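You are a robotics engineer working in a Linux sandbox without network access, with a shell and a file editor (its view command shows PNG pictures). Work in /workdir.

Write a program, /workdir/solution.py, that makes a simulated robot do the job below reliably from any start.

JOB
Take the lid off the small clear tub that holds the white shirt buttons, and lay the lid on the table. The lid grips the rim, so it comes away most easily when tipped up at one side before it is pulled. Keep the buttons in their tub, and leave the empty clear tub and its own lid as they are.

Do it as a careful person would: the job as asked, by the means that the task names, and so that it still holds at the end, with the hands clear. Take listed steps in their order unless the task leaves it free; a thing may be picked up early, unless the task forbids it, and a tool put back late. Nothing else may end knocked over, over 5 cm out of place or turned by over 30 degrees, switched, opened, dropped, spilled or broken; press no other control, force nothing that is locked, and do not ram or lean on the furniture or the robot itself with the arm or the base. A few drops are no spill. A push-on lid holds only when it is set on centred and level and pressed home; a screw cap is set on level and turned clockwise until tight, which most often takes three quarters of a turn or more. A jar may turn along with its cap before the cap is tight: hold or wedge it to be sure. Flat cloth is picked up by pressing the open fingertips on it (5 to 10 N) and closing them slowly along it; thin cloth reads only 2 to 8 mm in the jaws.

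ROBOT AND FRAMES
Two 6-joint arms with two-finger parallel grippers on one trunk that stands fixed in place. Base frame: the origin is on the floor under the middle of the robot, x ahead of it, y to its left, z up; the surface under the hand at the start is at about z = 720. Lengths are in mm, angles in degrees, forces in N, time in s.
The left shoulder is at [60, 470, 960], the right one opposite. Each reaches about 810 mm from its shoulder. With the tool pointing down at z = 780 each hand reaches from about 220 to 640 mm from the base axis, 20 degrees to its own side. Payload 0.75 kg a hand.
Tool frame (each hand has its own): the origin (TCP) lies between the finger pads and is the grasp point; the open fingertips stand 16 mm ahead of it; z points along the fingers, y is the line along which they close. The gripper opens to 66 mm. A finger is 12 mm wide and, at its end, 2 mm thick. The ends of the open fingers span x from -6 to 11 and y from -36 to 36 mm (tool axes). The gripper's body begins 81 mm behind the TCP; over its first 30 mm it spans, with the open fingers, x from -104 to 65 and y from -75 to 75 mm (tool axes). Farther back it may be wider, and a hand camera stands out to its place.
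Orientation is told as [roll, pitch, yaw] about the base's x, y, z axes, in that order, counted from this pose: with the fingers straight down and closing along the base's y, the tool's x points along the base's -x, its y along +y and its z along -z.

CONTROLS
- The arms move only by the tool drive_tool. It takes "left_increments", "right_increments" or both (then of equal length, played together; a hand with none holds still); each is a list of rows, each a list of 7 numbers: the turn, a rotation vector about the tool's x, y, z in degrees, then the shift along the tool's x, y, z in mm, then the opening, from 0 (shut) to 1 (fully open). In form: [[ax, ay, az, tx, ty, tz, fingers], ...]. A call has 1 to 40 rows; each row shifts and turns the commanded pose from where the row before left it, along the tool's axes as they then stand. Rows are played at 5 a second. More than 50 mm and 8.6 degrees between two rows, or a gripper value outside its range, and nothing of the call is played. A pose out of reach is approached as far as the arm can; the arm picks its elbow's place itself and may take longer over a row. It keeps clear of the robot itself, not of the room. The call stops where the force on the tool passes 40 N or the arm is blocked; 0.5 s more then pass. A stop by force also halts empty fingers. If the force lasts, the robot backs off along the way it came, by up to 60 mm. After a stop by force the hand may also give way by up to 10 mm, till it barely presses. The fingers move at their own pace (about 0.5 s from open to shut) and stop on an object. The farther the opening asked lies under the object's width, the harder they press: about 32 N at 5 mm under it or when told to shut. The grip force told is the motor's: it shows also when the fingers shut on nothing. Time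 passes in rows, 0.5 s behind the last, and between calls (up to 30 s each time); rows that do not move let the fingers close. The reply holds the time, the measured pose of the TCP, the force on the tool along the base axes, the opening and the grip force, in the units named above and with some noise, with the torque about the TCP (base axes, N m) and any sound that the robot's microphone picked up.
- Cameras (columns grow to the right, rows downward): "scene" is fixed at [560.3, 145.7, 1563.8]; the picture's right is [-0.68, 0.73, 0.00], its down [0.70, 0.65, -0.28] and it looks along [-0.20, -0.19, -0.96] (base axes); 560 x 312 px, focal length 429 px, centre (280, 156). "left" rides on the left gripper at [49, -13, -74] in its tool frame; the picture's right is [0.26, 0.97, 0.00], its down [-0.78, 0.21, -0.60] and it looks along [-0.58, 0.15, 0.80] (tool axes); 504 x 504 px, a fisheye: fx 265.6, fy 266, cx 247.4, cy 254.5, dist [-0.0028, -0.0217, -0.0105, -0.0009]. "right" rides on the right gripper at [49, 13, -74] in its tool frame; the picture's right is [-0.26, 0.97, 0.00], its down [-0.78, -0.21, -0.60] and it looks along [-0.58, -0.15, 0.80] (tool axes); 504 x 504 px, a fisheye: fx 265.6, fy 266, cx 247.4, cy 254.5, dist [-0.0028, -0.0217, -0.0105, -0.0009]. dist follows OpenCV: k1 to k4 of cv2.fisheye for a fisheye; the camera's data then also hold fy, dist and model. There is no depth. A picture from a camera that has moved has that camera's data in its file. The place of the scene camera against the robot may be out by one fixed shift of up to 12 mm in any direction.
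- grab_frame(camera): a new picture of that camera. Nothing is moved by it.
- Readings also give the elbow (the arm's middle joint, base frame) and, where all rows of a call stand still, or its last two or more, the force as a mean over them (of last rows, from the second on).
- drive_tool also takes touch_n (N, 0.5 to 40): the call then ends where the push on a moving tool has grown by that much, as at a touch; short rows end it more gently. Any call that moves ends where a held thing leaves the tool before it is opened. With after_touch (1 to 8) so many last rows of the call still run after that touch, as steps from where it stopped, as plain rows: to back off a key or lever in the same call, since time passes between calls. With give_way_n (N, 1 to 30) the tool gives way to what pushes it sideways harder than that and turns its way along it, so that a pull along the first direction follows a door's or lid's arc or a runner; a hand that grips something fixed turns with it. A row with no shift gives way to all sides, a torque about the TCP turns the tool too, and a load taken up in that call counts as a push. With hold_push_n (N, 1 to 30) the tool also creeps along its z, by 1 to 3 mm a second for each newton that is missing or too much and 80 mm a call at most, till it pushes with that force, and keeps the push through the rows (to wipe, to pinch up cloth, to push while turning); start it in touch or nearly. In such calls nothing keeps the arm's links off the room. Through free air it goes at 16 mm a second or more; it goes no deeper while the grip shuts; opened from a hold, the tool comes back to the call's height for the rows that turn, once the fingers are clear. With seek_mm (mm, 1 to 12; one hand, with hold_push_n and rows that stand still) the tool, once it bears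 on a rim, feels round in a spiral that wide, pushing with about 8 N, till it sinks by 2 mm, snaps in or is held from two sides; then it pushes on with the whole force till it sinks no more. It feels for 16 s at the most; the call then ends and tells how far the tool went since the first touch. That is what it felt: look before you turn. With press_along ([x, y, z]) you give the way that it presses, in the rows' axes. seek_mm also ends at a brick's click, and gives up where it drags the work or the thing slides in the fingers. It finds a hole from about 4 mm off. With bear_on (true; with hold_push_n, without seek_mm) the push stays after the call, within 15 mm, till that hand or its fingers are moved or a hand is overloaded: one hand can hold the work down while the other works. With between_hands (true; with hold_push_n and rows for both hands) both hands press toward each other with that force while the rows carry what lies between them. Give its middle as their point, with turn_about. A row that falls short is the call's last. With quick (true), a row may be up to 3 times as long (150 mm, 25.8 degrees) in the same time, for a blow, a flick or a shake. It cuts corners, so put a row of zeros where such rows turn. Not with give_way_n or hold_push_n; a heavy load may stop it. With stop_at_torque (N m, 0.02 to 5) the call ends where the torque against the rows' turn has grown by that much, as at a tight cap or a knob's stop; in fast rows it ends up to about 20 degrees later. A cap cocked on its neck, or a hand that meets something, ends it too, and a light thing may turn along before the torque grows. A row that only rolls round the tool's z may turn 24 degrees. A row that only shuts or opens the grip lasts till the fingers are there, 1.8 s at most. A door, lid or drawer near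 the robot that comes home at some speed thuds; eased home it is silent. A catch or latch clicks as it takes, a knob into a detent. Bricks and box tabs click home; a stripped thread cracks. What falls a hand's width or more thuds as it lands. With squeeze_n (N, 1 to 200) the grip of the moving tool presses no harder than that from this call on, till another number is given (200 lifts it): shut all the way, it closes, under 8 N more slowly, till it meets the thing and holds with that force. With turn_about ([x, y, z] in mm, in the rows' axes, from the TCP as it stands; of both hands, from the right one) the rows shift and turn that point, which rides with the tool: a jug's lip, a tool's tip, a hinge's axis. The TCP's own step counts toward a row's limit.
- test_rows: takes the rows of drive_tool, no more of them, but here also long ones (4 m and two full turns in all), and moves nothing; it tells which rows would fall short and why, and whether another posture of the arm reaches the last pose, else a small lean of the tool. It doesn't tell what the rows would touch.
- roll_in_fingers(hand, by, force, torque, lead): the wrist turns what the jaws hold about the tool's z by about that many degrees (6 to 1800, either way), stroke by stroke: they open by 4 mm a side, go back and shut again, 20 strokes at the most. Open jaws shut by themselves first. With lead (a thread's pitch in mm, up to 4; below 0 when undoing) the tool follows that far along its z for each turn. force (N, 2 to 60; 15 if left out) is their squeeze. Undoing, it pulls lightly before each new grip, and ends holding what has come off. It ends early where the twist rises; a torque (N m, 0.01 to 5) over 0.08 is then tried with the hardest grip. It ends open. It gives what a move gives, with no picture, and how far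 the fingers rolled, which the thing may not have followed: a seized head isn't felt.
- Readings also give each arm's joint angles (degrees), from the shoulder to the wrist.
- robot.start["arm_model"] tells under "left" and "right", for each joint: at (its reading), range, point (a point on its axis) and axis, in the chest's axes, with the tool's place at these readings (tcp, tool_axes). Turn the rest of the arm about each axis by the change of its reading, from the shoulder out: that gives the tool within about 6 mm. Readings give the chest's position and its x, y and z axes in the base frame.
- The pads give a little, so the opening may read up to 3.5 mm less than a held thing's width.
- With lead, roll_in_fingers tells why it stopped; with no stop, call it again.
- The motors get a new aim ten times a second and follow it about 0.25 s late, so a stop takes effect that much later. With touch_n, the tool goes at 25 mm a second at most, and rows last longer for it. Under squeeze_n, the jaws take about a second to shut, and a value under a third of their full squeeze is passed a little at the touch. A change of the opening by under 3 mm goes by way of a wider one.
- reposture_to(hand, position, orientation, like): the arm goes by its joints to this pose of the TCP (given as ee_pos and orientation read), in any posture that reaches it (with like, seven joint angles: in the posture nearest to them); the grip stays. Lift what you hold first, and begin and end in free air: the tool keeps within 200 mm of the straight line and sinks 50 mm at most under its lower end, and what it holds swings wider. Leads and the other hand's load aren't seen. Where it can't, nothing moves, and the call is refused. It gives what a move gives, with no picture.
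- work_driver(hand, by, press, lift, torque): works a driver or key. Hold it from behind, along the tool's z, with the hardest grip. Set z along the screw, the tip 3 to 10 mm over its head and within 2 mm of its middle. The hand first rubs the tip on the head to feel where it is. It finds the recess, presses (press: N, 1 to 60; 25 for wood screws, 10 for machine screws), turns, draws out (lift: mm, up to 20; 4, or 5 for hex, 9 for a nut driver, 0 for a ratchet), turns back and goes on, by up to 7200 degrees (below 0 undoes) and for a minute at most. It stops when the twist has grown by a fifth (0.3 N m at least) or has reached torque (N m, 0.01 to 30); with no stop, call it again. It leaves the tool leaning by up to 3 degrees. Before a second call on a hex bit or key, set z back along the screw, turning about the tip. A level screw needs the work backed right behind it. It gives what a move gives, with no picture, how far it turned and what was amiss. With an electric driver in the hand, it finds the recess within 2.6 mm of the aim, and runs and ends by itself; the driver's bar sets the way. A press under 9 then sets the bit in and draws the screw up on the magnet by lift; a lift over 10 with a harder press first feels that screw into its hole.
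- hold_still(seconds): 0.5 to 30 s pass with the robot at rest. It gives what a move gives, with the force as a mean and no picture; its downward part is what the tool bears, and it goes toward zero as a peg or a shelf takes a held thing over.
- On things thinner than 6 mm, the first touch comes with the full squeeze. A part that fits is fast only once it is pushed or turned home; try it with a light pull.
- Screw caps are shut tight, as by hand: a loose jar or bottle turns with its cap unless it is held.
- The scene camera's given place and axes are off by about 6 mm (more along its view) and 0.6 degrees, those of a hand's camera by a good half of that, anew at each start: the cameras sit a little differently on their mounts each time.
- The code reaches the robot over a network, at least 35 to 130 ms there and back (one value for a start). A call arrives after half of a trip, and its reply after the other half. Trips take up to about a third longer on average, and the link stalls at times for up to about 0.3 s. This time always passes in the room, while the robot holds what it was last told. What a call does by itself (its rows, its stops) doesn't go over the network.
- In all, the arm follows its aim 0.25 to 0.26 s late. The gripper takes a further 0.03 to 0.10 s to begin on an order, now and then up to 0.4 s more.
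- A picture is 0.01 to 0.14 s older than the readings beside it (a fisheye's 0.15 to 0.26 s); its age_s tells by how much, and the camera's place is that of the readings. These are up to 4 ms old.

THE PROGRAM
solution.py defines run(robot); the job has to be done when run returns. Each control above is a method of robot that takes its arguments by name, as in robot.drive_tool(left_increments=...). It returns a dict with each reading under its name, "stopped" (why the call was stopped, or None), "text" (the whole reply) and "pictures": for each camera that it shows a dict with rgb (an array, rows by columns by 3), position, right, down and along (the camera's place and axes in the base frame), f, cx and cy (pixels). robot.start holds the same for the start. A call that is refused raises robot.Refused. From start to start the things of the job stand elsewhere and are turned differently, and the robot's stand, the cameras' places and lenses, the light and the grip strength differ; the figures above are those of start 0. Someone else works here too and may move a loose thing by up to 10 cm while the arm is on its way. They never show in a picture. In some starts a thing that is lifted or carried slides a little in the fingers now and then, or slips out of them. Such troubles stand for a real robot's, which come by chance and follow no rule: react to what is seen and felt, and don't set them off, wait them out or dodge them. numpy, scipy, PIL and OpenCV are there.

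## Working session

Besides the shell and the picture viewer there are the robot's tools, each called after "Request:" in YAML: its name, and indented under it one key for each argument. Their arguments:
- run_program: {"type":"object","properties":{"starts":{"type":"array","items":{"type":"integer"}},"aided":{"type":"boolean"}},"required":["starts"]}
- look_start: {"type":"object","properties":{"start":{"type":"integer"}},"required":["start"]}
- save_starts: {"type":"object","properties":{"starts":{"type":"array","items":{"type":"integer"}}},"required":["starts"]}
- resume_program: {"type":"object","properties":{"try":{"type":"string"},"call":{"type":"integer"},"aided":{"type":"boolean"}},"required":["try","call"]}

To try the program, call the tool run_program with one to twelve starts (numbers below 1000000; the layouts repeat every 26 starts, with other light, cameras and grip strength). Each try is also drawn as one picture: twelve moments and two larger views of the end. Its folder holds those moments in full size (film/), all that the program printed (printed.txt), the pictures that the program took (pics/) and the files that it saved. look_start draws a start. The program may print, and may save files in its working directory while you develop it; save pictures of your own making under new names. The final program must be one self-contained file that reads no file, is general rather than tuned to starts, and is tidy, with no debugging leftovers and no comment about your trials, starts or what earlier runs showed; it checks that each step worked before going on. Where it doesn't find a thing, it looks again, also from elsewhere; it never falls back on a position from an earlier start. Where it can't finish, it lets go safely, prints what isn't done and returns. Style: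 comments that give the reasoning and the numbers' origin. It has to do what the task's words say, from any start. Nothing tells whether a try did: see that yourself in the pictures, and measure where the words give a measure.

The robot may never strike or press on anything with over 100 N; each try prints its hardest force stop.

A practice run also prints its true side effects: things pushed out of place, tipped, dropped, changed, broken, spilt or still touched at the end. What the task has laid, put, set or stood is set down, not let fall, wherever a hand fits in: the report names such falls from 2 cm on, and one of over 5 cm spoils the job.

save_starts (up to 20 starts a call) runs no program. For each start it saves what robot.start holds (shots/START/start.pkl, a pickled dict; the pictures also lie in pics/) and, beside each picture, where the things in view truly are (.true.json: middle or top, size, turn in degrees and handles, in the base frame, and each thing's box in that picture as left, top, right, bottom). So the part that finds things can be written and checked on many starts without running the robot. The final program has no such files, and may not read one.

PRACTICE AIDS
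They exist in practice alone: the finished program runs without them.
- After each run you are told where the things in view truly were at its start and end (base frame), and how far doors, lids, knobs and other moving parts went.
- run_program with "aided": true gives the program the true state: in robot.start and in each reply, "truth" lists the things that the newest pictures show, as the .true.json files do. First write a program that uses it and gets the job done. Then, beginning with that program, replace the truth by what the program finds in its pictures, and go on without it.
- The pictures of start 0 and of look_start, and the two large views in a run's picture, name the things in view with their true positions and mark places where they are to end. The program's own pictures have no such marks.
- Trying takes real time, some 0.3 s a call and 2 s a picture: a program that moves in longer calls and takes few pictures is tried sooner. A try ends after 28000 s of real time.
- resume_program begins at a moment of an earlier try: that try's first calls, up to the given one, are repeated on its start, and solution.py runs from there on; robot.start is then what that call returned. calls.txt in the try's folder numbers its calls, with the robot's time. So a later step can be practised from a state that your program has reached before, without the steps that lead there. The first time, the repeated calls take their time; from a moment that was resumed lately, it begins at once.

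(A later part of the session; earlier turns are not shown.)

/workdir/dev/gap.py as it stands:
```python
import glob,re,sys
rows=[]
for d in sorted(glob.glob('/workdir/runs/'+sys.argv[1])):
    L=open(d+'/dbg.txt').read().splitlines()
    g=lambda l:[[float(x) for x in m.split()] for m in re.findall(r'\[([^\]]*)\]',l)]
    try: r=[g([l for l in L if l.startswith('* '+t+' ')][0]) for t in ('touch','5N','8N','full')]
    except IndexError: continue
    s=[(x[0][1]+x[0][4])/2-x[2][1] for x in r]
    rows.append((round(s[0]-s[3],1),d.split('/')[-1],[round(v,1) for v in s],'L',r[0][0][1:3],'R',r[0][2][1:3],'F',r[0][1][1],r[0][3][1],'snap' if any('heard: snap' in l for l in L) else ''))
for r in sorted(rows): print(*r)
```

```bash
cd /workdir && python3 dev/rise.py '049_*'; python3 dev/gap.py '049_*'; grep -h -E "^keys" runs/049_start166/dbg.txt | head -1; for d in runs/049_*; do echo $d; grep -E "^mount" $d/dbg.txt | tr '\n' ' '; echo; grep "^given left" $d/dbg.txt | cut -c11- | tr '\n' ' '; echo;  grep "^given right" $d/dbg.txt | cut -c12- | tr '\n' ' '; echo; done; grep -E "^\* (touch|5N|8N|full|pried|off|under|hooked|narrow)|T:|>>|^gap" runs/049_start137/dbg.txt | cut -c1-200
```

```text
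049_start130 z0 16,18 rise 4,8 9,15 10,19 pop@16 10,15 F13,-16 jam 1.1 jam 0.6 pinch 1.8 laid 0.33 [10.7 -8.4 
     q 41 22 47 34 38 38 32 35 34 38 45 45 32
049_start137 z0 16,18 rise 2,5 4,17 4,21 pop@20 4,16 F17,-14 jam 0.4 jam 1.0 pinch 1.9 laid 0.43 [12.5 -10.4 
     q 43 21 51 31 38 43 34 33 37 38 42 43 34
049_start163 z0 15,22 rise 8,7 12,13 12,16 pop@12 12,10 F10,-12 jam -0.2 jam 0.3 pinch 2.0 laid 0.47 [8. 0.4 
     q 43 25 18 45 31 38 34 37 35 34 32 44 42 32
049_start166 z0 16,18 rise 5,8 11,16 11,19 pop@20 11,14 F10,-14 jam -0.4 jam 0.3 pinch 2.6 laid 0.42 [-1.7 -2.6 
     q 39 16 47 36 37 38 35 33 36 36 48 39 34
7.6 049_start166 [110.0, 106.4, 103.7, 102.3] L [55.3, 15.8] R [-54.7, 18.4] F 1.0 4.0 
7.8 049_start163 [109.4, 105.2, 103.3, 101.6] L [55.1, 15.1] R [-54.2, 21.6] F -5.0 5.0 
10.5 049_start137 [109.4, 105.7, 100.6, 98.9] L [54.0, 16.2] R [-55.2, 18.0] F -0.0 4.0 
13.2 049_start130 [110.1, 102.9, 98.6, 96.9] L [55.0, 15.5] R [-55.0, 17.8] F -1.0 3.0 
keys ['stopped', 'text', 'taken', 'truth', 'pictures']
runs/049_start130
mount [ 3.7  2.8 -1.7 -0.3 -0.1  0.3] mount [ 4.4  0.2 -4.7  0.6  0.5 -0.3] 
 [ 48.6 -11.9 -73.5]  [ 48.6 -12.4 -73.3]  [ 48.8 -12.1 -73.3]  [ 48.5 -12.1 -73.4]  [ 47.7 -12.9 -73.5]  [ 47.8 -13.  -73.5]  [ 48.2 -13.  -73.6]  [ 48.3 -12.5 -73.1]  [ 48.  -13.3 -73.7] 
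 [ 49.8  13.3 -73.9]  [ 49.   13.2 -73.3]  [ 49.   12.9 -73.5]  [ 49.1  13.1 -73.8]  [ 49.   13.2 -73.5]  [ 49.1  13.3 -73.2]  [ 48.8  12.9 -73.6]  [ 48.7  13.  -73.7] 
runs/049_start137
mount [ 4.1 -0.4 -3.3  0.  -0.  -0.2] mount [ 0.4 -2.3  1.8  0.6  0.3 -0.3] 
 [ 48.3 -12.6 -73.4]  [ 48.4 -12.3 -72.7]  [ 48.5 -12.5 -73.3]  [ 48.2 -12.6 -73.4]  [ 48.  -13.1 -73.1]  [ 48.4 -13.  -73.1]  [ 48.  -13.  -73.3]  [ 48.1 -11.8 -73.5]  [ 48.2 -13.1 -73.3] 
 [ 48.9  13.  -74.1]  [ 48.8  12.8 -73.4]  [ 49.1  12.8 -73.5]  [ 49.2  12.8 -73.9]  [ 48.7  13.1 -74.2]  [ 49.1  12.8 -73.9]  [ 49.3  12.7 -73.8]  [ 48.8  13.1 -74. ] 
runs/049_start163
mount [-3.2  1.7  2.4 -0.1 -0.   0.2] mount [ 1.2 -0.7 -1.9 -0.  -0.1 -0.3] 
 [ 49.2 -13.2 -73.8]  [ 49.3 -13.  -74.2]  [ 49.  -13.1 -74.1]  [ 49.  -13.2 -74.7]  [ 48.9 -12.4 -74.6]  [ 48.5 -12.4 -74.7]  [ 49.  -12.5 -74.6]  [ 48.7 -12.7 -74.7]  [ 49.2 -11.9 -74.2] 
 [ 48.5  13.6 -74. ]  [ 48.5  13.  -73.3]  [ 48.3  13.3 -73.3]  [ 48.5  13.3 -73.6]  [ 48.6  13.2 -73.5]  [ 48.6  13.3 -73.6]  [ 48.6  13.6 -73.8]  [ 48.3  12.8 -73.7] 
runs/049_start166
mount [-0.8 -1.7  0.4  0.1 -0.2  0.3] mount [-0.9 -0.9  1.6  0.4 -0.  -0.6] 
 [ 48.7 -12.  -74. ]  [ 48.9 -12.4 -74.1]  [ 48.8 -12.6 -74. ]  [ 48.9 -12.3 -74.2]  [ 48.3 -12.5 -74.3]  [ 47.9 -12.5 -73.9]  [ 48.2 -12.8 -74.1]  [ 48.3 -12.5 -74. ]  [ 48.1 -12.6 -74.1] 
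 [ 48.7  12.7 -73.7]  [ 49.   13.1 -73.3]  [ 48.9  12.4 -73.5]  [ 48.5  13.1 -73.7]  [ 48.4  13.1 -73.8]  [ 49.   12.8 -73.4]  [ 48.7  12.8 -73.7]  [ 48.5  13.1 -73.6] 
      T: tub 560 29 782 y0 t0 | lid 560 29 801 y0 t0 | S 590 30 740 y-90 t0 | S lid 590 30 758 y-90 t0
* touch 47.5 L [ 14.6  54.   16.2 -19.4  54.4  16.2] F [-0. -0. -2.] g 34.0 0.1 R [ -3.7 -55.2  18.    0.9 -56.9  23.5] F [ 6.  4. -4.] g 7.4 0.0
* 5N 49.2 L [ 15.4  55.7  17.7 -18.7  56.2  17.9] F [-5.  6. -7.] g 34.2 0.1 R [ -5.8 -49.7  22.6  -1.2 -51.4  28.1] F [-3. -8. -6.] g 7.4 0.0
* 8N 51.9 L [ 15.2  57.8  19.7 -18.8  58.4  20.5] F [  3.   6. -11.] g 34.0 0.4 R [ -5.8 -42.5  35.4  -1.4 -44.2  40.7] F [-0. -9. -7.] g 7.0 0.0
* full 53.8 L [ 15.3  58.   20.4 -18.7  58.6  21.4] F [-16.  19.   1.] g 34.0 0.3 R [ -6.4 -40.6  38.8  -2.2 -42.3  43.9] F [  0. -10.  -2.] g 6.8 0.0
      T: tub 559 39 798 y-1 t4 | lid 559 40 817 y-1 t4 | S 590 30 740 y-90 t0 | S lid 590 30 758 y-90 t0
gap 12 10.8
gap 16 14.2
    >> heard: pop
gap 20 19.4
* pried 57.6 L [ 14.9  58.1  20.3 -19.1  58.9  21.1] F [-10.  17.   1.] g 34.0 0.8 R [ -8.7 -40.3  34.    5.5 -45.9  51.7] F [ -2. -14.  -1.] g 23.4 0.0
* off 66.9 L [ 14.8  88.6  16.7 -19.2  89.5  17.6] F [ 23.  -9. -11.] g 34.0 0.1 R [ -7.7 -61.5  38.2   6.9 -67.6  56.7] F [ 11.   9. -12.] g 24.3 0.1
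      T: tub 558 33 782 y-3 t0 | lid 558 34 802 y0 t0 | S 590 30 740 y-90 t0 | S lid 590 30 758 y-90 t0
      T: tub 559 34 782 y-3 t0 | lid 559 34 802 y0 t0 | S 590 30 740 y-90 t0 | S lid 590 30 758 y-90 t0
      T: tub 558 34 782 y-3 t0 | lid 558 34 802 y0 t0 | S 590 30 740 y-90 t0 | S lid 590 30 758 y-90 t0
* under 100.4 L [ 4.7 51.6 27.8  4.8 45.4 57.2] F [-20.   8.   9.] g 30.0 0.0 R [ -3.6 -68.   35.7   3.8 -70.7  44.8] F [ 1.  1. -2.] g 12.0 0.0
* hooked 104.2 L [ 3.8 51.3 57.   3.9 45.1 86.3] F [ 16.  -7. -12.] g 30.0 0.1 R [ -3.7 -67.8  35.9   3.7 -70.6  45. ] F [ 1.  0. -2.] g 12.0 0.0
      T: tub 559 28 782 y-2 t0 | lid 558 25 810 y0 t11 | S 590 30 740 y-90 t0 | S lid 590 30 758 y-90 t0
* narrow 110.3 L [ 4.8 16.1 71.2  4.8 14.6 81.7] F [-16.   8.   8.] g 10.6 0.0 R [ -3.2 -68.1  36.5   4.2 -70.8  45.5] F [ 0.  1. -2.] g 12.0 0.0
      T: tub 559 28 782 y-2 t0 | lid 558 22 819 y1 t20 | S 590 30 740 y-90 t0 | S lid 590 30 758 y-90 t0
      T: tub 559 28 782 y-2 t0 | lid 421 37 723 y1 t0 | S 590 30 740 y-90 t0 | S lid 590 30 758 y-90 t0
```

Request:
run_program:
  starts: [176,177,178,179,180,181,182,183,184,185,186,187]

```text
start 176: the program ran to its end; ended at 154 s after 85 calls; force stops 0; side effects: none; picture: runs/050_start176/film.png
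truly, at the start (base frame, mm): shirt button tub middle [560.0, 29.0, 782.0], turned 0.0 degrees; white table top [570.0, 115.0, 720.0], turned -90.0 degrees; 15 mm domed button middle [486.0, 361.0, 727.0], turned -26.0 degrees; 12.5 mm domed button middle [540.0, 355.0, 734.0], turned -161.0 degrees; 12.5 mm flower button middle [486.0, 392.0, 728.0], turned -63.0 degrees; 15 mm domed button middle [547.0, 358.0, 732.0], turned 43.0 degrees; mixed button tub middle [543.0, 383.0, 745.0], turned -93.0 degrees; 15 mm flower button middle [561.0, 352.0, 732.0], turned -62.0 degrees; 12.5 mm flower button middle [568.0, 377.0, 730.0], turned 132.0 degrees; shirt button tub lid middle [560.0, 29.0, 801.0], turned 0.0 degrees; 15 mm button middle [586.0, 351.0, 729.0], turned 178.0 degrees; mixed button tub lid middle [547.0, 387.0, 723.0], turned -93.0 degrees; 15 mm flower button middle [592.0, 372.0, 730.0], turned -152.0 degrees; 12.5 mm button middle [588.0, 387.0, 732.0], turned -92.0 degrees; 15 mm domed button middle [587.0, 396.0, 729.0], turned 10.0 degrees; 12.5 mm button middle [471.0, 466.0, 722.0], turned -70.0 degrees
truly, at the end (base frame, mm): shirt button tub middle [562.0, 24.0, 782.0], turned 1.0 degrees; white table top [570.0, 115.0, 720.0], turned -90.0 degrees; 15 mm domed button middle [486.0, 361.0, 727.0], turned -26.0 degrees; mixed button tub middle [543.0, 383.0, 745.0], turned -93.0 degrees; mixed button tub lid middle [547.0, 387.0, 723.0], turned -93.0 degrees; shirt button tub lid middle [430.0, 36.0, 723.0], turned 10.0 degrees; 11 mm shirt button middle [550.0, 41.0, 766.0], turned -5.0 degrees; 11 mm shirt button middle [564.0, 41.0, 766.0], turned 51.0 degrees; 11 mm shirt button middle [550.0, 26.0, 766.0], turned -7.0 degrees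; 12.5 mm button middle [471.0, 466.0, 722.0], turned -70.0 degrees; 11 mm shirt button middle [579.0, 38.0, 766.0], turned 83.0 degrees; 11 mm shirt button middle [563.0, 21.0, 766.0], turned 58.0 degrees; 11 mm shirt button middle [547.0, 7.0, 766.0], turned -3.0 degrees; 11 mm shirt button middle [576.0, 23.0, 766.0], turned 42.0 degrees; 11 mm shirt button middle [560.0, 7.0, 766.0], turned 75.0 degrees; sorting tub lid middle [590.0, 30.0, 758.0], turned -90.0 degrees
truly, parts that move: scale tare button slides from 0 (shut) to 2 (open) mm: -0 at the start, -0 to -0 on the way, -0 at the end

start 177: the program ran to its end; ended at 152 s after 87 calls; force stops 0; side effects: none; picture: runs/050_start177/film.png
truly, at the start (base frame, mm): shirt button tub middle [560.0, 79.0, 782.0], turned 0.0 degrees; white table top [570.0, 165.0, 720.0], turned -90.0 degrees; 12.5 mm flower button middle [506.0, 403.0, 730.0], turned 52.0 degrees; 15 mm domed button middle [486.0, 411.0, 727.0], turned -26.0 degrees; 15 mm domed button middle [499.0, 412.0, 729.0], turned 84.0 degrees; 10 mm button middle [526.0, 405.0, 731.0], turned -140.0 degrees; 15 mm flower button middle [496.0, 410.0, 726.0], turned 81.0 degrees; 12.5 mm button middle [508.0, 415.0, 730.0], turned -54.0 degrees; 15 mm button middle [498.0, 424.0, 730.0], turned 48.0 degrees; 12.5 mm button middle [512.0, 404.0, 726.0], turned 176.0 degrees; 12.5 mm domed button middle [540.0, 405.0, 734.0], turned -161.0 degrees; 10 mm button middle [486.0, 430.0, 728.0], turned -159.0 degrees; 12.5 mm button middle [535.0, 403.0, 729.0], turned 42.0 degrees; 15 mm flower button middle [515.0, 426.0, 730.0], turned 102.0 degrees; 12.5 mm button middle [520.0, 416.0, 728.0], turned -97.0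 degrees; 12.5 mm button middle [524.0, 407.0, 726.0], turned 144.0 degrees
truly, at the end (base frame, mm): shirt button tub middle [561.0, 72.0, 782.0], turned 0.0 degrees; white table top [570.0, 165.0, 720.0], turned -90.0 degrees; 12.5 mm flower button middle [506.0, 403.0, 730.0], turned 52.0 degrees; 15 mm domed button middle [486.0, 411.0, 727.0], turned -26.0 degrees; 15 mm domed button middle [499.0, 412.0, 729.0], turned 84.0 degrees; 15 mm flower button middle [496.0, 410.0, 726.0], turned 81.0 degrees; 12.5 mm button middle [508.0, 415.0, 730.0], turned -54.0 degrees; 10 mm button middle [526.0, 405.0, 731.0], turned -140.0 degrees; 15 mm button middle [498.0, 424.0, 730.0], turned 48.0 degrees; 12.5 mm button middle [512.0, 404.0, 726.0], turned 176.0 degrees; 12.5 mm domed button middle [540.0, 405.0, 734.0], turned -161.0 degrees; 10 mm button middle [486.0, 430.0, 728.0], turned -159.0 degrees; 12.5 mm button middle [535.0, 403.0, 729.0], turned 42.0 degrees; 15 mm flower button middle [515.0, 426.0, 730.0], turned 102.0 degrees; 12.5 mm button middle [524.0, 407.0, 726.0], turned 144.0 degrees; 12.5 mm button middle [520.0, 416.0, 728.0], turned -97.0 degrees
truly, parts that move: scale tare button slides from 0 (shut) to 2 (open) mm: -0 at the start, -0 to -0 on the way, -0 at the end

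start 178: the program ran to its end; ended at 161 s after 87 calls; force stops 0; side effects: none; picture: runs/050_start178/film.png
truly, at the start (base frame, mm): shirt button tub middle [560.0, 29.0, 782.0], turned 0.0 degrees; white table top [570.0, 115.0, 720.0], turned -90.0 degrees; shirt button tub lid middle [560.0, 29.0, 801.0], turned 0.0 degrees; 12.5 mm flower button middle [506.0, 353.0, 730.0], turned 52.0 degrees; 15 mm domed button middle [486.0, 361.0, 727.0], turned -26.0 degrees; 15 mm domed button middle [499.0, 362.0, 729.0], turned 84.0 degrees; 12.5 mm button middle [508.0, 365.0, 730.0], turned -54.0 degrees; 15 mm button middle [498.0, 374.0, 730.0], turned 48.0 degrees; 10 mm button middle [486.0, 380.0, 728.0], turned -159.0 degrees; 12.5 mm button middle [520.0, 366.0, 728.0], turned -97.0 degrees; sorting tub lid middle [590.0, 30.0, 758.0], turned -90.0 degrees; 15 mm flower button middle [515.0, 376.0, 730.0], turned 102.0 degrees; scale middle [390.0, -310.0, 729.0], turned -87.0 degrees; 12.5 mm flower button middle [486.0, 392.0, 728.0], turned -63.0 degrees; 15 mm flower button middle [519.0, 387.0, 733.0], turned -81.0 degrees; mixed button tub middle [543.0, 383.0, 745.0], turned -93.0 degrees
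truly, at the end (base frame, mm): shirt button tub middle [563.0, 26.0, 782.0], turned 0.0 degrees; white table top [570.0, 115.0, 720.0], turned -90.0 degrees; shirt button tub lid middle [427.0, 64.0, 723.0], turned 0.0 degrees; 11 mm shirt button middle [552.0, 45.0, 766.0], turned -6.0 degrees; 11 mm shirt button middle [565.0, 43.0, 766.0], turned 50.0 degrees; 11 mm shirt button middle [551.0, 29.0, 766.0], turned -8.0 degrees; 12.5 mm flower button middle [506.0, 353.0, 730.0], turned 52.0 degrees; 15 mm domed button middle [486.0, 361.0, 727.0], turned -26.0 degrees; 11 mm shirt button middle [564.0, 24.0, 766.0], turned 58.0 degrees; 11 mm shirt button middle [580.0, 40.0, 766.0], turned 82.0 degrees; 15 mm flower button middle [496.0, 360.0, 726.0], turned 81.0 degrees; 15 mm domed button middle [499.0, 362.0, 729.0], turned 84.0 degrees; scale middle [390.0, -310.0, 729.0], turned -87.0 degrees; 12.5 mm button middle [508.0, 365.0, 730.0], turned -54.0 degrees; 11 mm shirt button middle [577.0, 26.0, 766.0], turned 41.0 degrees; 15 mm button middle [498.0, 374.0, 730.0], turned 48.0 degrees
truly, parts that move: scale tare button slides from 0 (shut) to 2 (open) mm: -0 at the start, -0 to -0 on the way, -0 at the end

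start 179: the program ran to its end; ended at 161 s after 84 calls; force stops 0; side effects: none; picture: runs/050_start179/film.png
truly, at the start (base frame, mm): shirt button tub middle [560.0, 79.0, 782.0], turned 0.0 degrees; white table top [570.0, 165.0, 720.0], turned -90.0 degrees; shirt button tub lid middle [560.0, 79.0, 801.0], turned 0.0 degrees; 15 mm domed button middle [486.0, 411.0, 727.0], turned -26.0 degrees; 15 mm domed button middle [499.0, 412.0, 729.0], turned 84.0 degrees; 15 mm button middle [498.0, 424.0, 730.0], turned 48.0 degrees; 12.5 mm flower button middle [486.0, 442.0, 728.0], turned -63.0 degrees; 15 mm flower button middle [519.0, 437.0, 733.0], turned -81.0 degrees; mixed button tub middle [543.0, 433.0, 745.0], turned -93.0 degrees; 12.5 mm domed button middle [504.0, 446.0, 730.0], turned 135.0 degrees; scale middle [389.0, -260.0, 729.0], turned -87.0 degrees; 12.5 mm domed button middle [493.0, 452.0, 727.0], turned 167.0 degrees; 12.5 mm flower button middle [487.0, 463.0, 728.0], turned -12.0 degrees; 15 mm flower button middle [501.0, 466.0, 733.0], turned -57.0 degrees; 12.5 mm button middle [510.0, 457.0, 729.0], turned -85.0 degrees; 15 mm button middle [542.0, 452.0, 732.0], turned -117.0 degrees
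truly, at the end (base frame, mm): shirt button tub middle [561.0, 68.0, 782.0], turned 1.0 degrees; white table top [570.0, 165.0, 720.0], turned -90.0 degrees; 15 mm domed button middle [486.0, 411.0, 727.0], turned -26.0 degrees; 15 mm button middle [498.0, 424.0, 730.0], turned 48.0 degrees; shirt button tub lid middle [422.0, 100.0, 723.0], turned 2.0 degrees; 10 mm button middle [486.0, 430.0, 728.0], turned -159.0 degrees; 12.5 mm flower button middle [486.0, 442.0, 728.0], turned -63.0 degrees; 11 mm shirt button middle [549.0, 86.0, 766.0], turned -5.0 degrees; scale middle [389.0, -260.0, 729.0], turned -87.0 degrees; 15 mm flower button middle [519.0, 437.0, 733.0], turned -81.0 degrees; mixed button tub middle [543.0, 433.0, 745.0], turned -93.0 degrees; 12.5 mm domed button middle [504.0, 446.0, 730.0], turned 135.0 degrees; 11 mm shirt button middle [563.0, 86.0, 766.0], turned 51.0 degrees; 12.5 mm domed button middle [493.0, 452.0, 727.0], turned 167.0 degrees; 11 mm shirt button middle [549.0, 71.0, 766.0], turned -7.0 degrees; 12.5 mm flower button middle [487.0, 463.0, 728.0], turned -12.0 degrees
truly, parts that move: scale tare button slides from 0 (shut) to 2 (open) mm: -0 at the start, -0 to -0 on the way, -0 at the end

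start 180: the program ran to its end; ended at 155 s after 87 calls; force stops 0; side effects: none; picture: runs/050_start180/film.png
truly, at the start (base frame, mm): shirt button tub middle [560.0, 79.0, 782.0], turned 0.0 degrees; white table top [570.0, 165.0, 720.0], turned -90.0 degrees; 12.5 mm flower button middle [506.0, 403.0, 730.0], turned 52.0 degrees; 15 mm domed button middle [486.0, 411.0, 727.0], turned -26.0 degrees; 15 mm domed button middle [499.0, 412.0, 729.0], turned 84.0 degrees; 12.5 mm button middle [508.0, 415.0, 730.0], turned -54.0 degrees; 15 mm button middle [498.0, 424.0, 730.0], turned 48.0 degrees; 15 mm flower button middle [496.0, 410.0, 726.0], turned 81.0 degrees; 12.5 mm domed button middle [540.0, 405.0, 734.0], turned -161.0 degrees; 10 mm button middle [486.0, 430.0, 728.0], turned -159.0 degrees; 15 mm flower button middle [515.0, 426.0, 730.0], turned 102.0 degrees; mixed button tub middle [543.0, 433.0, 745.0], turned -93.0 degrees; 12.5 mm button middle [520.0, 416.0, 728.0], turned -97.0 degrees; 15 mm flower button middle [531.0, 423.0, 731.0], turned -61.0 degrees; 15 mm flower button middle [519.0, 437.0, 733.0], turned -81.0 degrees; 12.5 mm flower button middle [486.0, 442.0, 728.0], turned -63.0 degrees
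truly, at the end (base frame, mm): shirt button tub middle [562.0, 70.0, 782.0], turned 0.0 degrees; white table top [570.0, 165.0, 720.0], turned -90.0 degrees; 12.5 mm flower button middle [506.0, 403.0, 730.0], turned 52.0 degrees; 15 mm domed button middle [486.0, 411.0, 727.0], turned -26.0 degrees; 15 mm domed button middle [499.0, 412.0, 729.0], turned 84.0 degrees; 12.5 mm button middle [508.0, 415.0, 730.0], turned -54.0 degrees; 15 mm button middle [498.0, 424.0, 730.0], turned 48.0 degrees; 15 mm flower button middle [496.0, 410.0, 726.0], turned 81.0 degrees; 12.5 mm button middle [512.0, 404.0, 726.0], turned 176.0 degrees; 10 mm button middle [486.0, 430.0, 728.0], turned -159.0 degrees; 15 mm flower button middle [515.0, 426.0, 730.0], turned 102.0 degrees; 12.5 mm button middle [520.0, 416.0, 728.0], turned -97.0 degrees; mixed button tub middle [543.0, 433.0, 745.0], turned -93.0 degrees; 12.5 mm button middle [494.0, 427.0, 726.0], turned -141.0 degrees; 15 mm flower button middle [519.0, 437.0, 733.0], turned -81.0 degrees; 12.5 mm flower button middle [486.0, 442.0, 728.0], turned -63.0 degrees
truly, parts that move: scale tare button slides from 0 (shut) to 2 (open) mm: -0 at the start, -0 to -0 on the way, -0 at the end

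start 181: the program ran to its end; ended at 155 s after 87 calls; force stops 0; side effects: none; picture: runs/050_start181/film.png
truly, at the start (base frame, mm): shirt button tub middle [560.0, 79.0, 782.0], turned 0.0 degrees; white table top [570.0, 165.0, 720.0], turned -90.0 degrees; 12.5 mm flower button middle [505.0, 403.0, 730.0], turned 52.0 degrees; 15 mm domed button middle [485.0, 411.0, 727.0], turned -26.0 degrees; 15 mm domed button middle [499.0, 413.0, 729.0], turned 84.0 degrees; 12.5 mm button middle [508.0, 415.0, 730.0], turned -53.0 degrees; 10 mm button middle [526.0, 405.0, 731.0], turned -140.0 degrees; 15 mm button middle [498.0, 424.0, 730.0], turned 48.0 degrees; 12.5 mm domed button middle [540.0, 405.0, 734.0], turned -161.0 degrees; 10 mm button middle [486.0, 430.0, 728.0], turned -159.0 degrees; 15 mm flower button middle [515.0, 426.0, 730.0], turned 102.0 degrees; 12.5 mm button middle [520.0, 416.0, 728.0], turned -97.0 degrees; mixed button tub middle [543.0, 433.0, 745.0], turned -93.0 degrees; 15 mm flower button middle [531.0, 423.0, 731.0], turned -61.0 degrees; 15 mm flower button middle [519.0, 437.0, 733.0], turned -81.0 degrees; 15 mm domed button middle [547.0, 408.0, 732.0], turned 43.0 degrees
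truly, at the end (base frame, mm): shirt button tub middle [561.0, 79.0, 782.0], turned -1.0 degrees; white table top [570.0, 165.0, 720.0], turned -90.0 degrees; 12.5 mm flower button middle [505.0, 403.0, 730.0], turned 52.0 degrees; 15 mm domed button middle [485.0, 411.0, 727.0], turned -26.0 degrees; 15 mm domed button middle [499.0, 413.0, 729.0], turned 84.0 degrees; 12.5 mm button middle [508.0, 415.0, 730.0], turned -53.0 degrees; 15 mm button middle [498.0, 424.0, 730.0], turned 48.0 degrees; 10 mm button middle [526.0, 405.0, 731.0], turned -140.0 degrees; 12.5 mm domed button middle [540.0, 405.0, 734.0], turned -161.0 degrees; 10 mm button middle [486.0, 430.0, 728.0], turned -159.0 degrees; 15 mm flower button middle [515.0, 426.0, 730.0], turned 102.0 degrees; 12.5 mm button middle [535.0, 403.0, 729.0], turned 42.0 degrees; 12.5 mm button middle [520.0, 416.0, 728.0], turned -97.0 degrees; 12.5 mm button middle [524.0, 407.0, 726.0], turned 144.0 degrees; 15 mm flower button middle [531.0, 423.0, 731.0], turned -61.0 degrees; mixed button tub middle [543.0, 433.0, 745.0], turned -93.0 degrees
truly, parts that move: scale tare button slides from 0 (shut) to 2 (open) mm: -0 at the start, -0 to -0 on the way, -0 at the end; third left notions cabinet drawer slides from 0 (shut) to 125 (open) mm: 0 at the start, 0 to 0 on the way, 0 at the end

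start 182: the program ran to its end; ended at 157 s after 86 calls; force stops 0; side effects: none; picture: runs/050_start182/film.png
truly, at the start (base frame, mm): shirt button tub middle [560.0, 79.0, 782.0], turned 0.0 degrees; white table top [570.0, 165.0, 720.0], turned -90.0 degrees; scale middle [383.0, -260.0, 729.0], turned -87.0 degrees; scale tare button middle [300.0, -319.0, 739.0], slid to -0.0 (shut 0.0, open 2.0); shirt button tub lid middle [560.0, 79.0, 801.0], turned 0.0 degrees; 11 mm shirt button middle [548.0, 98.0, 766.0], turned -6.0 degrees; sorting tub lid middle [590.0, 80.0, 758.0], turned -90.0 degrees; sorting tub middle [590.0, 80.0, 740.0], turned -90.0 degrees; thread spool middle [233.0, -410.0, 741.0], turned -90.0 degrees; 15 mm domed button middle [486.0, 411.0, 727.0], turned -26.0 degrees; 15 mm domed button middle [499.0, 412.0, 729.0], turned 84.0 degrees; 12.5 mm button middle [512.0, 404.0, 726.0], turned 176.0 degrees; 10 mm button middle [526.0, 405.0, 731.0], turned -140.0 degrees; 15 mm button middle [498.0, 424.0, 730.0], turned 48.0 degrees; 12.5 mm button middle [535.0, 403.0, 729.0], turned 42.0 degrees; 12.5 mm domed button middle [540.0, 405.0, 734.0], turned -161.0 degrees
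truly, at the end (base frame, mm): shirt button tub middle [560.0, 81.0, 782.0], turned -1.0 degrees; white table top [570.0, 165.0, 720.0], turned -90.0 degrees; scale middle [383.0, -260.0, 729.0], turned -87.0 degrees; scale tare button middle [300.0, -319.0, 739.0], slid to -0.0 (shut 0.0, open 2.0); shirt button tub lid middle [422.0, 99.0, 723.0], turned 4.0 degrees; 11 mm shirt button middle [545.0, 64.0, 766.0], turned -4.0 degrees; 11 mm shirt button middle [558.0, 65.0, 766.0], turned 74.0 degrees; 11 mm shirt button middle [548.0, 83.0, 766.0], turned -8.0 degrees; 11 mm shirt button middle [573.0, 62.0, 766.0], turned 41.0 degrees; 11 mm shirt button middle [562.0, 78.0, 766.0], turned 57.0 degrees; 11 mm shirt button middle [549.0, 99.0, 766.0], turned -6.0 degrees; 11 mm shirt button middle [575.0, 80.0, 766.0], turned 41.0 degrees; 11 mm shirt button middle [563.0, 98.0, 766.0], turned 50.0 degrees; 11 mm shirt button middle [578.0, 95.0, 766.0], turned 81.0 degrees; sorting tub lid middle [590.0, 80.0, 758.0], turned -90.0 degrees; sorting tub middle [590.0, 80.0, 740.0], turned -90.0 degrees
truly, parts that move: scale tare button slides from 0 (shut) to 2 (open) mm: -0 at the start, -0 to -0 on the way, -0 at the end

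start 183: the program ran to its end; ended at 154 s after 87 calls; force stops 0; side effects: none; picture: runs/050_start183/film.png
truly, at the start (base frame, mm): shirt button tub middle [560.0, 79.0, 782.0], turned 0.0 degrees; white table top [570.0, 165.0, 720.0], turned -90.0 degrees; shirt button tub lid middle [560.0, 79.0, 801.0], turned 0.0 degrees; sorting tub lid middle [590.0, 80.0, 758.0], turned -90.0 degrees; 15 mm domed button middle [486.0, 411.0, 727.0], turned -26.0 degrees; sorting tub middle [590.0, 80.0, 740.0], turned -90.0 degrees; 15 mm domed button middle [499.0, 412.0, 729.0], turned 84.0 degrees; 15 mm button middle [498.0, 424.0, 730.0], turned 48.0 degrees; 10 mm button middle [486.0, 430.0, 728.0], turned -159.0 degrees; 12.5 mm flower button middle [486.0, 442.0, 728.0], turned -63.0 degrees; 15 mm flower button middle [519.0, 437.0, 733.0], turned -81.0 degrees; 12.5 mm domed button middle [504.0, 446.0, 730.0], turned 135.0 degrees; mixed button tub middle [543.0, 433.0, 745.0], turned -93.0 degrees; 12.5 mm button middle [510.0, 457.0, 729.0], turned -85.0 degrees; 15 mm flower button middle [501.0, 466.0, 733.0], turned -57.0 degrees; 15 mm button middle [586.0, 401.0, 729.0], turned 178.0 degrees
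truly, at the end (base frame, mm): shirt button tub middle [562.0, 75.0, 782.0], turned -1.0 degrees; white table top [570.0, 165.0, 720.0], turned -90.0 degrees; shirt button tub lid middle [427.0, 90.0, 723.0], turned 4.0 degrees; 11 mm shirt button middle [551.0, 93.0, 766.0], turned -6.0 degrees; 11 mm shirt button middle [550.0, 78.0, 766.0], turned -8.0 degrees; 11 mm shirt button middle [565.0, 92.0, 766.0], turned 49.0 degrees; 11 mm shirt button middle [547.0, 59.0, 766.0], turned -5.0 degrees; 11 mm shirt button middle [563.0, 73.0, 766.0], turned 57.0 degrees; 11 mm shirt button middle [560.0, 59.0, 766.0], turned 74.0 degrees; 11 mm shirt button middle [579.0, 89.0, 766.0], turned 81.0 degrees; 11 mm shirt button middle [576.0, 74.0, 766.0], turned 40.0 degrees; 11 mm shirt button middle [575.0, 57.0, 766.0], turned 40.0 degrees; sorting tub lid middle [590.0, 80.0, 758.0], turned -90.0 degrees; 15 mm domed button middle [486.0, 411.0, 727.0], turned -26.0 degrees; sorting tub middle [590.0, 80.0, 740.0], turned -90.0 degrees; 15 mm domed button middle [499.0, 412.0, 729.0], turned 84.0 degrees

start 184: the program ran to its end; ended at 163 s after 86 calls; force stops 0; side effects: none; picture: runs/050_start184/film.png
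truly, at the start (base frame, mm): shirt button tub middle [560.0, 29.0, 782.0], turned 0.0 degrees; white table top [570.0, 115.0, 720.0], turned -90.0 degrees; shirt button tub lid middle [560.0, 29.0, 801.0], turned 0.0 degrees; scale middle [538.0, -310.0, 729.0], turned -87.0 degrees; scale tare button middle [455.0, -370.0, 739.0], slid to -0.0 (shut 0.0, open 2.0); sorting tub lid middle [590.0, 30.0, 758.0], turned -90.0 degrees; 12.5 mm flower button middle [506.0, 353.0, 730.0], turned 52.0 degrees; 15 mm flower button middle [496.0, 360.0, 726.0], turned 81.0 degrees; 15 mm domed button middle [499.0, 362.0, 729.0], turned 84.0 degrees; 12.5 mm button middle [512.0, 354.0, 726.0], turned 176.0 degrees; 12.5 mm button middle [508.0, 365.0, 730.0], turned -54.0 degrees; 10 mm button middle [526.0, 355.0, 731.0], turned -140.0 degrees; sorting tub middle [590.0, 30.0, 740.0], turned -90.0 degrees; 12.5 mm button middle [535.0, 353.0, 729.0], turned 42.0 degrees; 12.5 mm button middle [524.0, 357.0, 726.0], turned 144.0 degrees; 12.5 mm domed button middle [540.0, 355.0, 734.0], turned -161.0 degrees
truly, at the end (base frame, mm): shirt button tub middle [565.0, 26.0, 782.0], turned -1.0 degrees; white table top [570.0, 115.0, 720.0], turned -90.0 degrees; shirt button tub lid middle [426.0, 45.0, 723.0], turned -5.0 degrees; 11 mm shirt button middle [549.0, 10.0, 766.0], turned -5.0 degrees; 11 mm shirt button middle [553.0, 44.0, 766.0], turned -6.0 degrees; 11 mm shirt button middle [562.0, 10.0, 766.0], turned 74.0 degrees; scale middle [538.0, -310.0, 729.0], turned -87.0 degrees; scale tare button middle [455.0, -370.0, 739.0], slid to -0.0 (shut 0.0, open 2.0); 11 mm shirt button middle [552.0, 29.0, 766.0], turned -8.0 degrees; 11 mm shirt button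 middle [567.0, 43.0, 766.0], turned 49.0 degrees; 11 mm shirt button middle [577.0, 8.0, 766.0], turned 41.0 degrees; 11 mm shirt button middle [566.0, 24.0, 766.0], turned 58.0 degrees; 11 mm shirt button middle [582.0, 40.0, 766.0], turned 81.0 degrees; 11 mm shirt button middle [579.0, 25.0, 766.0], turned 40.0 degrees; sorting tub lid middle [590.0, 30.0, 758.0], turned -90.0 degrees; 12.5 mm button middle [512.0, 354.0, 726.0], turned 176.0 degrees
truly, parts that move: scale tare button slides from 0 (shut) to 2 (open) mm: -0 at the start, -0 to -0 on the way, -0 at the end; third left notions cabinet drawer slides from 0 (shut) to 125 (open) mm: 0 at the start, 0 to 0 on the way, 0 at the end

start 185: the program ran to its end; ended at 242 s after 129 calls; force stops 0; side effects: none; picture: runs/050_start185/film.png
truly, at the start (base frame, mm): shirt button tub middle [560.0, 79.0, 782.0], turned 0.0 degrees; white table top [570.0, 165.0, 720.0], turned -90.0 degrees; shirt button tub lid middle [560.0, 79.0, 801.0], turned 0.0 degrees; 15 mm domed button middle [485.0, 411.0, 727.0], turned -26.0 degrees; 15 mm domed button middle [499.0, 413.0, 729.0], turned 84.0 degrees; mixed button tub middle [543.0, 433.0, 745.0], turned -93.0 degrees; 12.5 mm domed button middle [493.0, 452.0, 727.0], turned 167.0 degrees; mixed button tub lid middle [547.0, 437.0, 723.0], turned -93.0 degrees; sorting tub lid middle [590.0, 80.0, 758.0], turned -90.0 degrees; sorting tub middle [590.0, 80.0, 740.0], turned -90.0 degrees; 12.5 mm button middle [471.0, 516.0, 722.0], turned -70.0 degrees; scale tare button middle [528.0, -319.0, 739.0], slid to -0.0 (shut 0.0, open 2.0); 12.5 mm button middle [492.0, 538.0, 722.0], turned -90.0 degrees; 12.5 mm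 button middle [466.0, 557.0, 722.0], turned -50.0 degrees; scale middle [611.0, -260.0, 729.0], turned -87.0 degrees
truly, at the end (base frame, mm): shirt button tub middle [557.0, 63.0, 782.0], turned 2.0 degrees; white table top [570.0, 165.0, 720.0], turned -90.0 degrees; shirt button tub lid middle [412.0, 70.0, 723.0], turned 8.0 degrees; 11 mm shirt button middle [540.0, 43.0, 766.0], turned -4.0 degrees; 11 mm shirt button middle [542.0, 64.0, 766.0], turned -7.0 degrees; 11 mm shirt button middle [553.0, 43.0, 766.0], turned 72.0 degrees; 11 mm shirt button middle [543.0, 78.0, 766.0], turned -2.0 degrees; 11 mm shirt button middle [555.0, 58.0, 766.0], turned 57.0 degrees; 11 mm shirt button middle [567.0, 40.0, 766.0], turned 38.0 degrees; 11 mm shirt button middle [556.0, 77.0, 766.0], turned 50.0 degrees; 11 mm shirt button middle [568.0, 59.0, 766.0], turned 39.0 degrees; 11 mm shirt button middle [571.0, 74.0, 766.0], turned 80.0 degrees; sorting tub lid middle [589.0, 80.0, 758.0], turned -90.0 degrees; sorting tub middle [589.0, 80.0, 740.0], turned -90.0 degrees; 12.5 mm button middle [471.0, 516.0, 722.0], turned -70.0 degrees; scale tare button middle [528.0, -319.0, 739.0], slid to -0.0 (shut 0.0, open 2.0)
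truly, parts that move: scale tare button slides from 0 (shut) to 2 (open) mm: -0 at the start, -0 to -0 on the way, -0 at the end

start 186: the program ran to its end; ended at 153 s after 85 calls; force stops 0; side effects: none; picture: runs/050_start186/film.png
truly, at the start (base frame, mm): shirt button tub middle [560.0, 79.0, 782.0], turned 0.0 degrees; white table top [570.0, 165.0, 720.0], turned -90.0 degrees; shirt button tub lid middle [560.0, 79.0, 801.0], turned 0.0 degrees; 11 mm shirt button middle [548.0, 98.0, 766.0], turned -6.0 degrees; 12.5 mm flower button middle [505.0, 403.0, 730.0], turned 52.0 degrees; 15 mm domed button middle [485.0, 411.0, 727.0], turned -26.0 degrees; 15 mm domed button middle [499.0, 413.0, 729.0], turned 84.0 degrees; 12.5 mm button middle [508.0, 415.0, 730.0], turned -53.0 degrees; 12.5 mm domed button middle [540.0, 405.0, 734.0], turned -161.0 degrees; 15 mm button middle [498.0, 424.0, 730.0], turned 48.0 degrees; scale middle [425.0, -260.0, 729.0], turned -87.0 degrees; 12.5 mm button middle [520.0, 416.0, 728.0], turned -97.0 degrees; 15 mm domed button middle [547.0, 408.0, 732.0], turned 43.0 degrees; 10 mm button middle [486.0, 430.0, 728.0], turned -159.0 degrees; 15 mm flower button middle [561.0, 402.0, 732.0], turned -62.0 degrees; 15 mm flower button middle [515.0, 426.0, 730.0], turned 102.0 degrees
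truly, at the end (base frame, mm): shirt button tub middle [564.0, 70.0, 782.0], turned 1.0 degrees; white table top [570.0, 165.0, 720.0], turned -90.0 degrees; 15 mm domed button middle [485.0, 411.0, 727.0], turned -26.0 degrees; shirt button tub lid middle [428.0, 111.0, 723.0], turned -3.0 degrees; 15 mm domed button middle [499.0, 413.0, 729.0], turned 84.0 degrees; 12.5 mm button middle [508.0, 415.0, 730.0], turned -53.0 degrees; scale middle [425.0, -260.0, 729.0], turned -87.0 degrees; 12.5 mm domed button middle [540.0, 405.0, 734.0], turned -161.0 degrees; 11 mm shirt button middle [552.0, 88.0, 766.0], turned -4.0 degrees; 15 mm button middle [498.0, 424.0, 730.0], turned 48.0 degrees; 10 mm button middle [486.0, 430.0, 728.0], turned -159.0 degrees; 15 mm domed button middle [547.0, 408.0, 732.0], turned 43.0 degrees; 11 mm shirt button middle [566.0, 87.0, 766.0], turned 51.0 degrees; 15 mm flower button middle [515.0, 426.0, 730.0], turned 102.0 degrees; 15 mm flower button middle [561.0, 402.0, 732.0], turned -62.0 degrees; 15 mm flower button middle [531.0, 423.0, 731.0], turned -61.0 degrees

start 187: the program ran to its end; ended at 155 s after 85 calls; force stops 0; side effects: none; picture: runs/050_start187/film.png
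truly, at the start (base frame, mm): shirt button tub middle [560.0, 29.0, 782.0], turned 0.0 degrees; white table top [570.0, 115.0, 720.0], turned -90.0 degrees; shirt button tub lid middle [560.0, 29.0, 801.0], turned 0.0 degrees; scale middle [430.0, -310.0, 729.0], turned -87.0 degrees; sorting tub lid middle [590.0, 30.0, 758.0], turned -90.0 degrees; scale tare button middle [347.0, -369.0, 739.0], slid to -0.0 (shut 0.0, open 2.0); sorting tub middle [590.0, 30.0, 740.0], turned -90.0 degrees; 15 mm domed button middle [486.0, 361.0, 727.0], turned -26.0 degrees; 12.5 mm flower button middle [506.0, 353.0, 730.0], turned 52.0 degrees; 15 mm domed button middle [499.0, 362.0, 729.0], turned 84.0 degrees; 12.5 mm button middle [512.0, 354.0, 726.0], turned 176.0 degrees; 10 mm button middle [486.0, 380.0, 728.0], turned -159.0 degrees; 15 mm button middle [498.0, 374.0, 730.0], turned 48.0 degrees; 12.5 mm button middle [508.0, 365.0, 730.0], turned -54.0 degrees; 10 mm button middle [526.0, 355.0, 731.0], turned -140.0 degrees; 12.5 mm flower button middle [486.0, 392.0, 728.0], turned -63.0 degrees
truly, at the end (base frame, mm): shirt button tub middle [561.0, 26.0, 782.0], turned 0.0 degrees; white table top [570.0, 115.0, 720.0], turned -90.0 degrees; shirt button tub lid middle [424.0, 65.0, 723.0], turned -1.0 degrees; 11 mm shirt button middle [545.0, 9.0, 766.0], turned -4.0 degrees; 11 mm shirt button middle [548.0, 28.0, 766.0], turned -8.0 degrees; 11 mm shirt button middle [558.0, 10.0, 766.0], turned 74.0 degrees; 11 mm shirt button middle [549.0, 44.0, 766.0], turned -5.0 degrees; 11 mm shirt button middle [562.0, 23.0, 766.0], turned 58.0 degrees; 11 mm shirt button middle [573.0, 8.0, 766.0], turned 40.0 degrees; 11 mm shirt button middle [563.0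, 43.0, 766.0], turned 50.0 degrees; 11 mm shirt button middle [575.0, 25.0, 766.0], turned 40.0 degrees; scale middle [430.0, -310.0, 729.0], turned -87.0 degrees; 11 mm shirt button middle [578.0, 39.0, 766.0], turned 81.0 degrees; sorting tub lid middle [590.0, 30.0, 758.0], turned -90.0 degrees; scale tare button middle [347.0, -369.0, 739.0], slid to -0.0 (shut 0.0, open 2.0); sorting tub middle [590.0, 30.0, 740.0], turned -90.0 degrees
truly, parts that move: scale tare button slides from 0 (shut) to 2 (open) mm: -0 at the start, -0 to -0 on the way, -0 at the end
```

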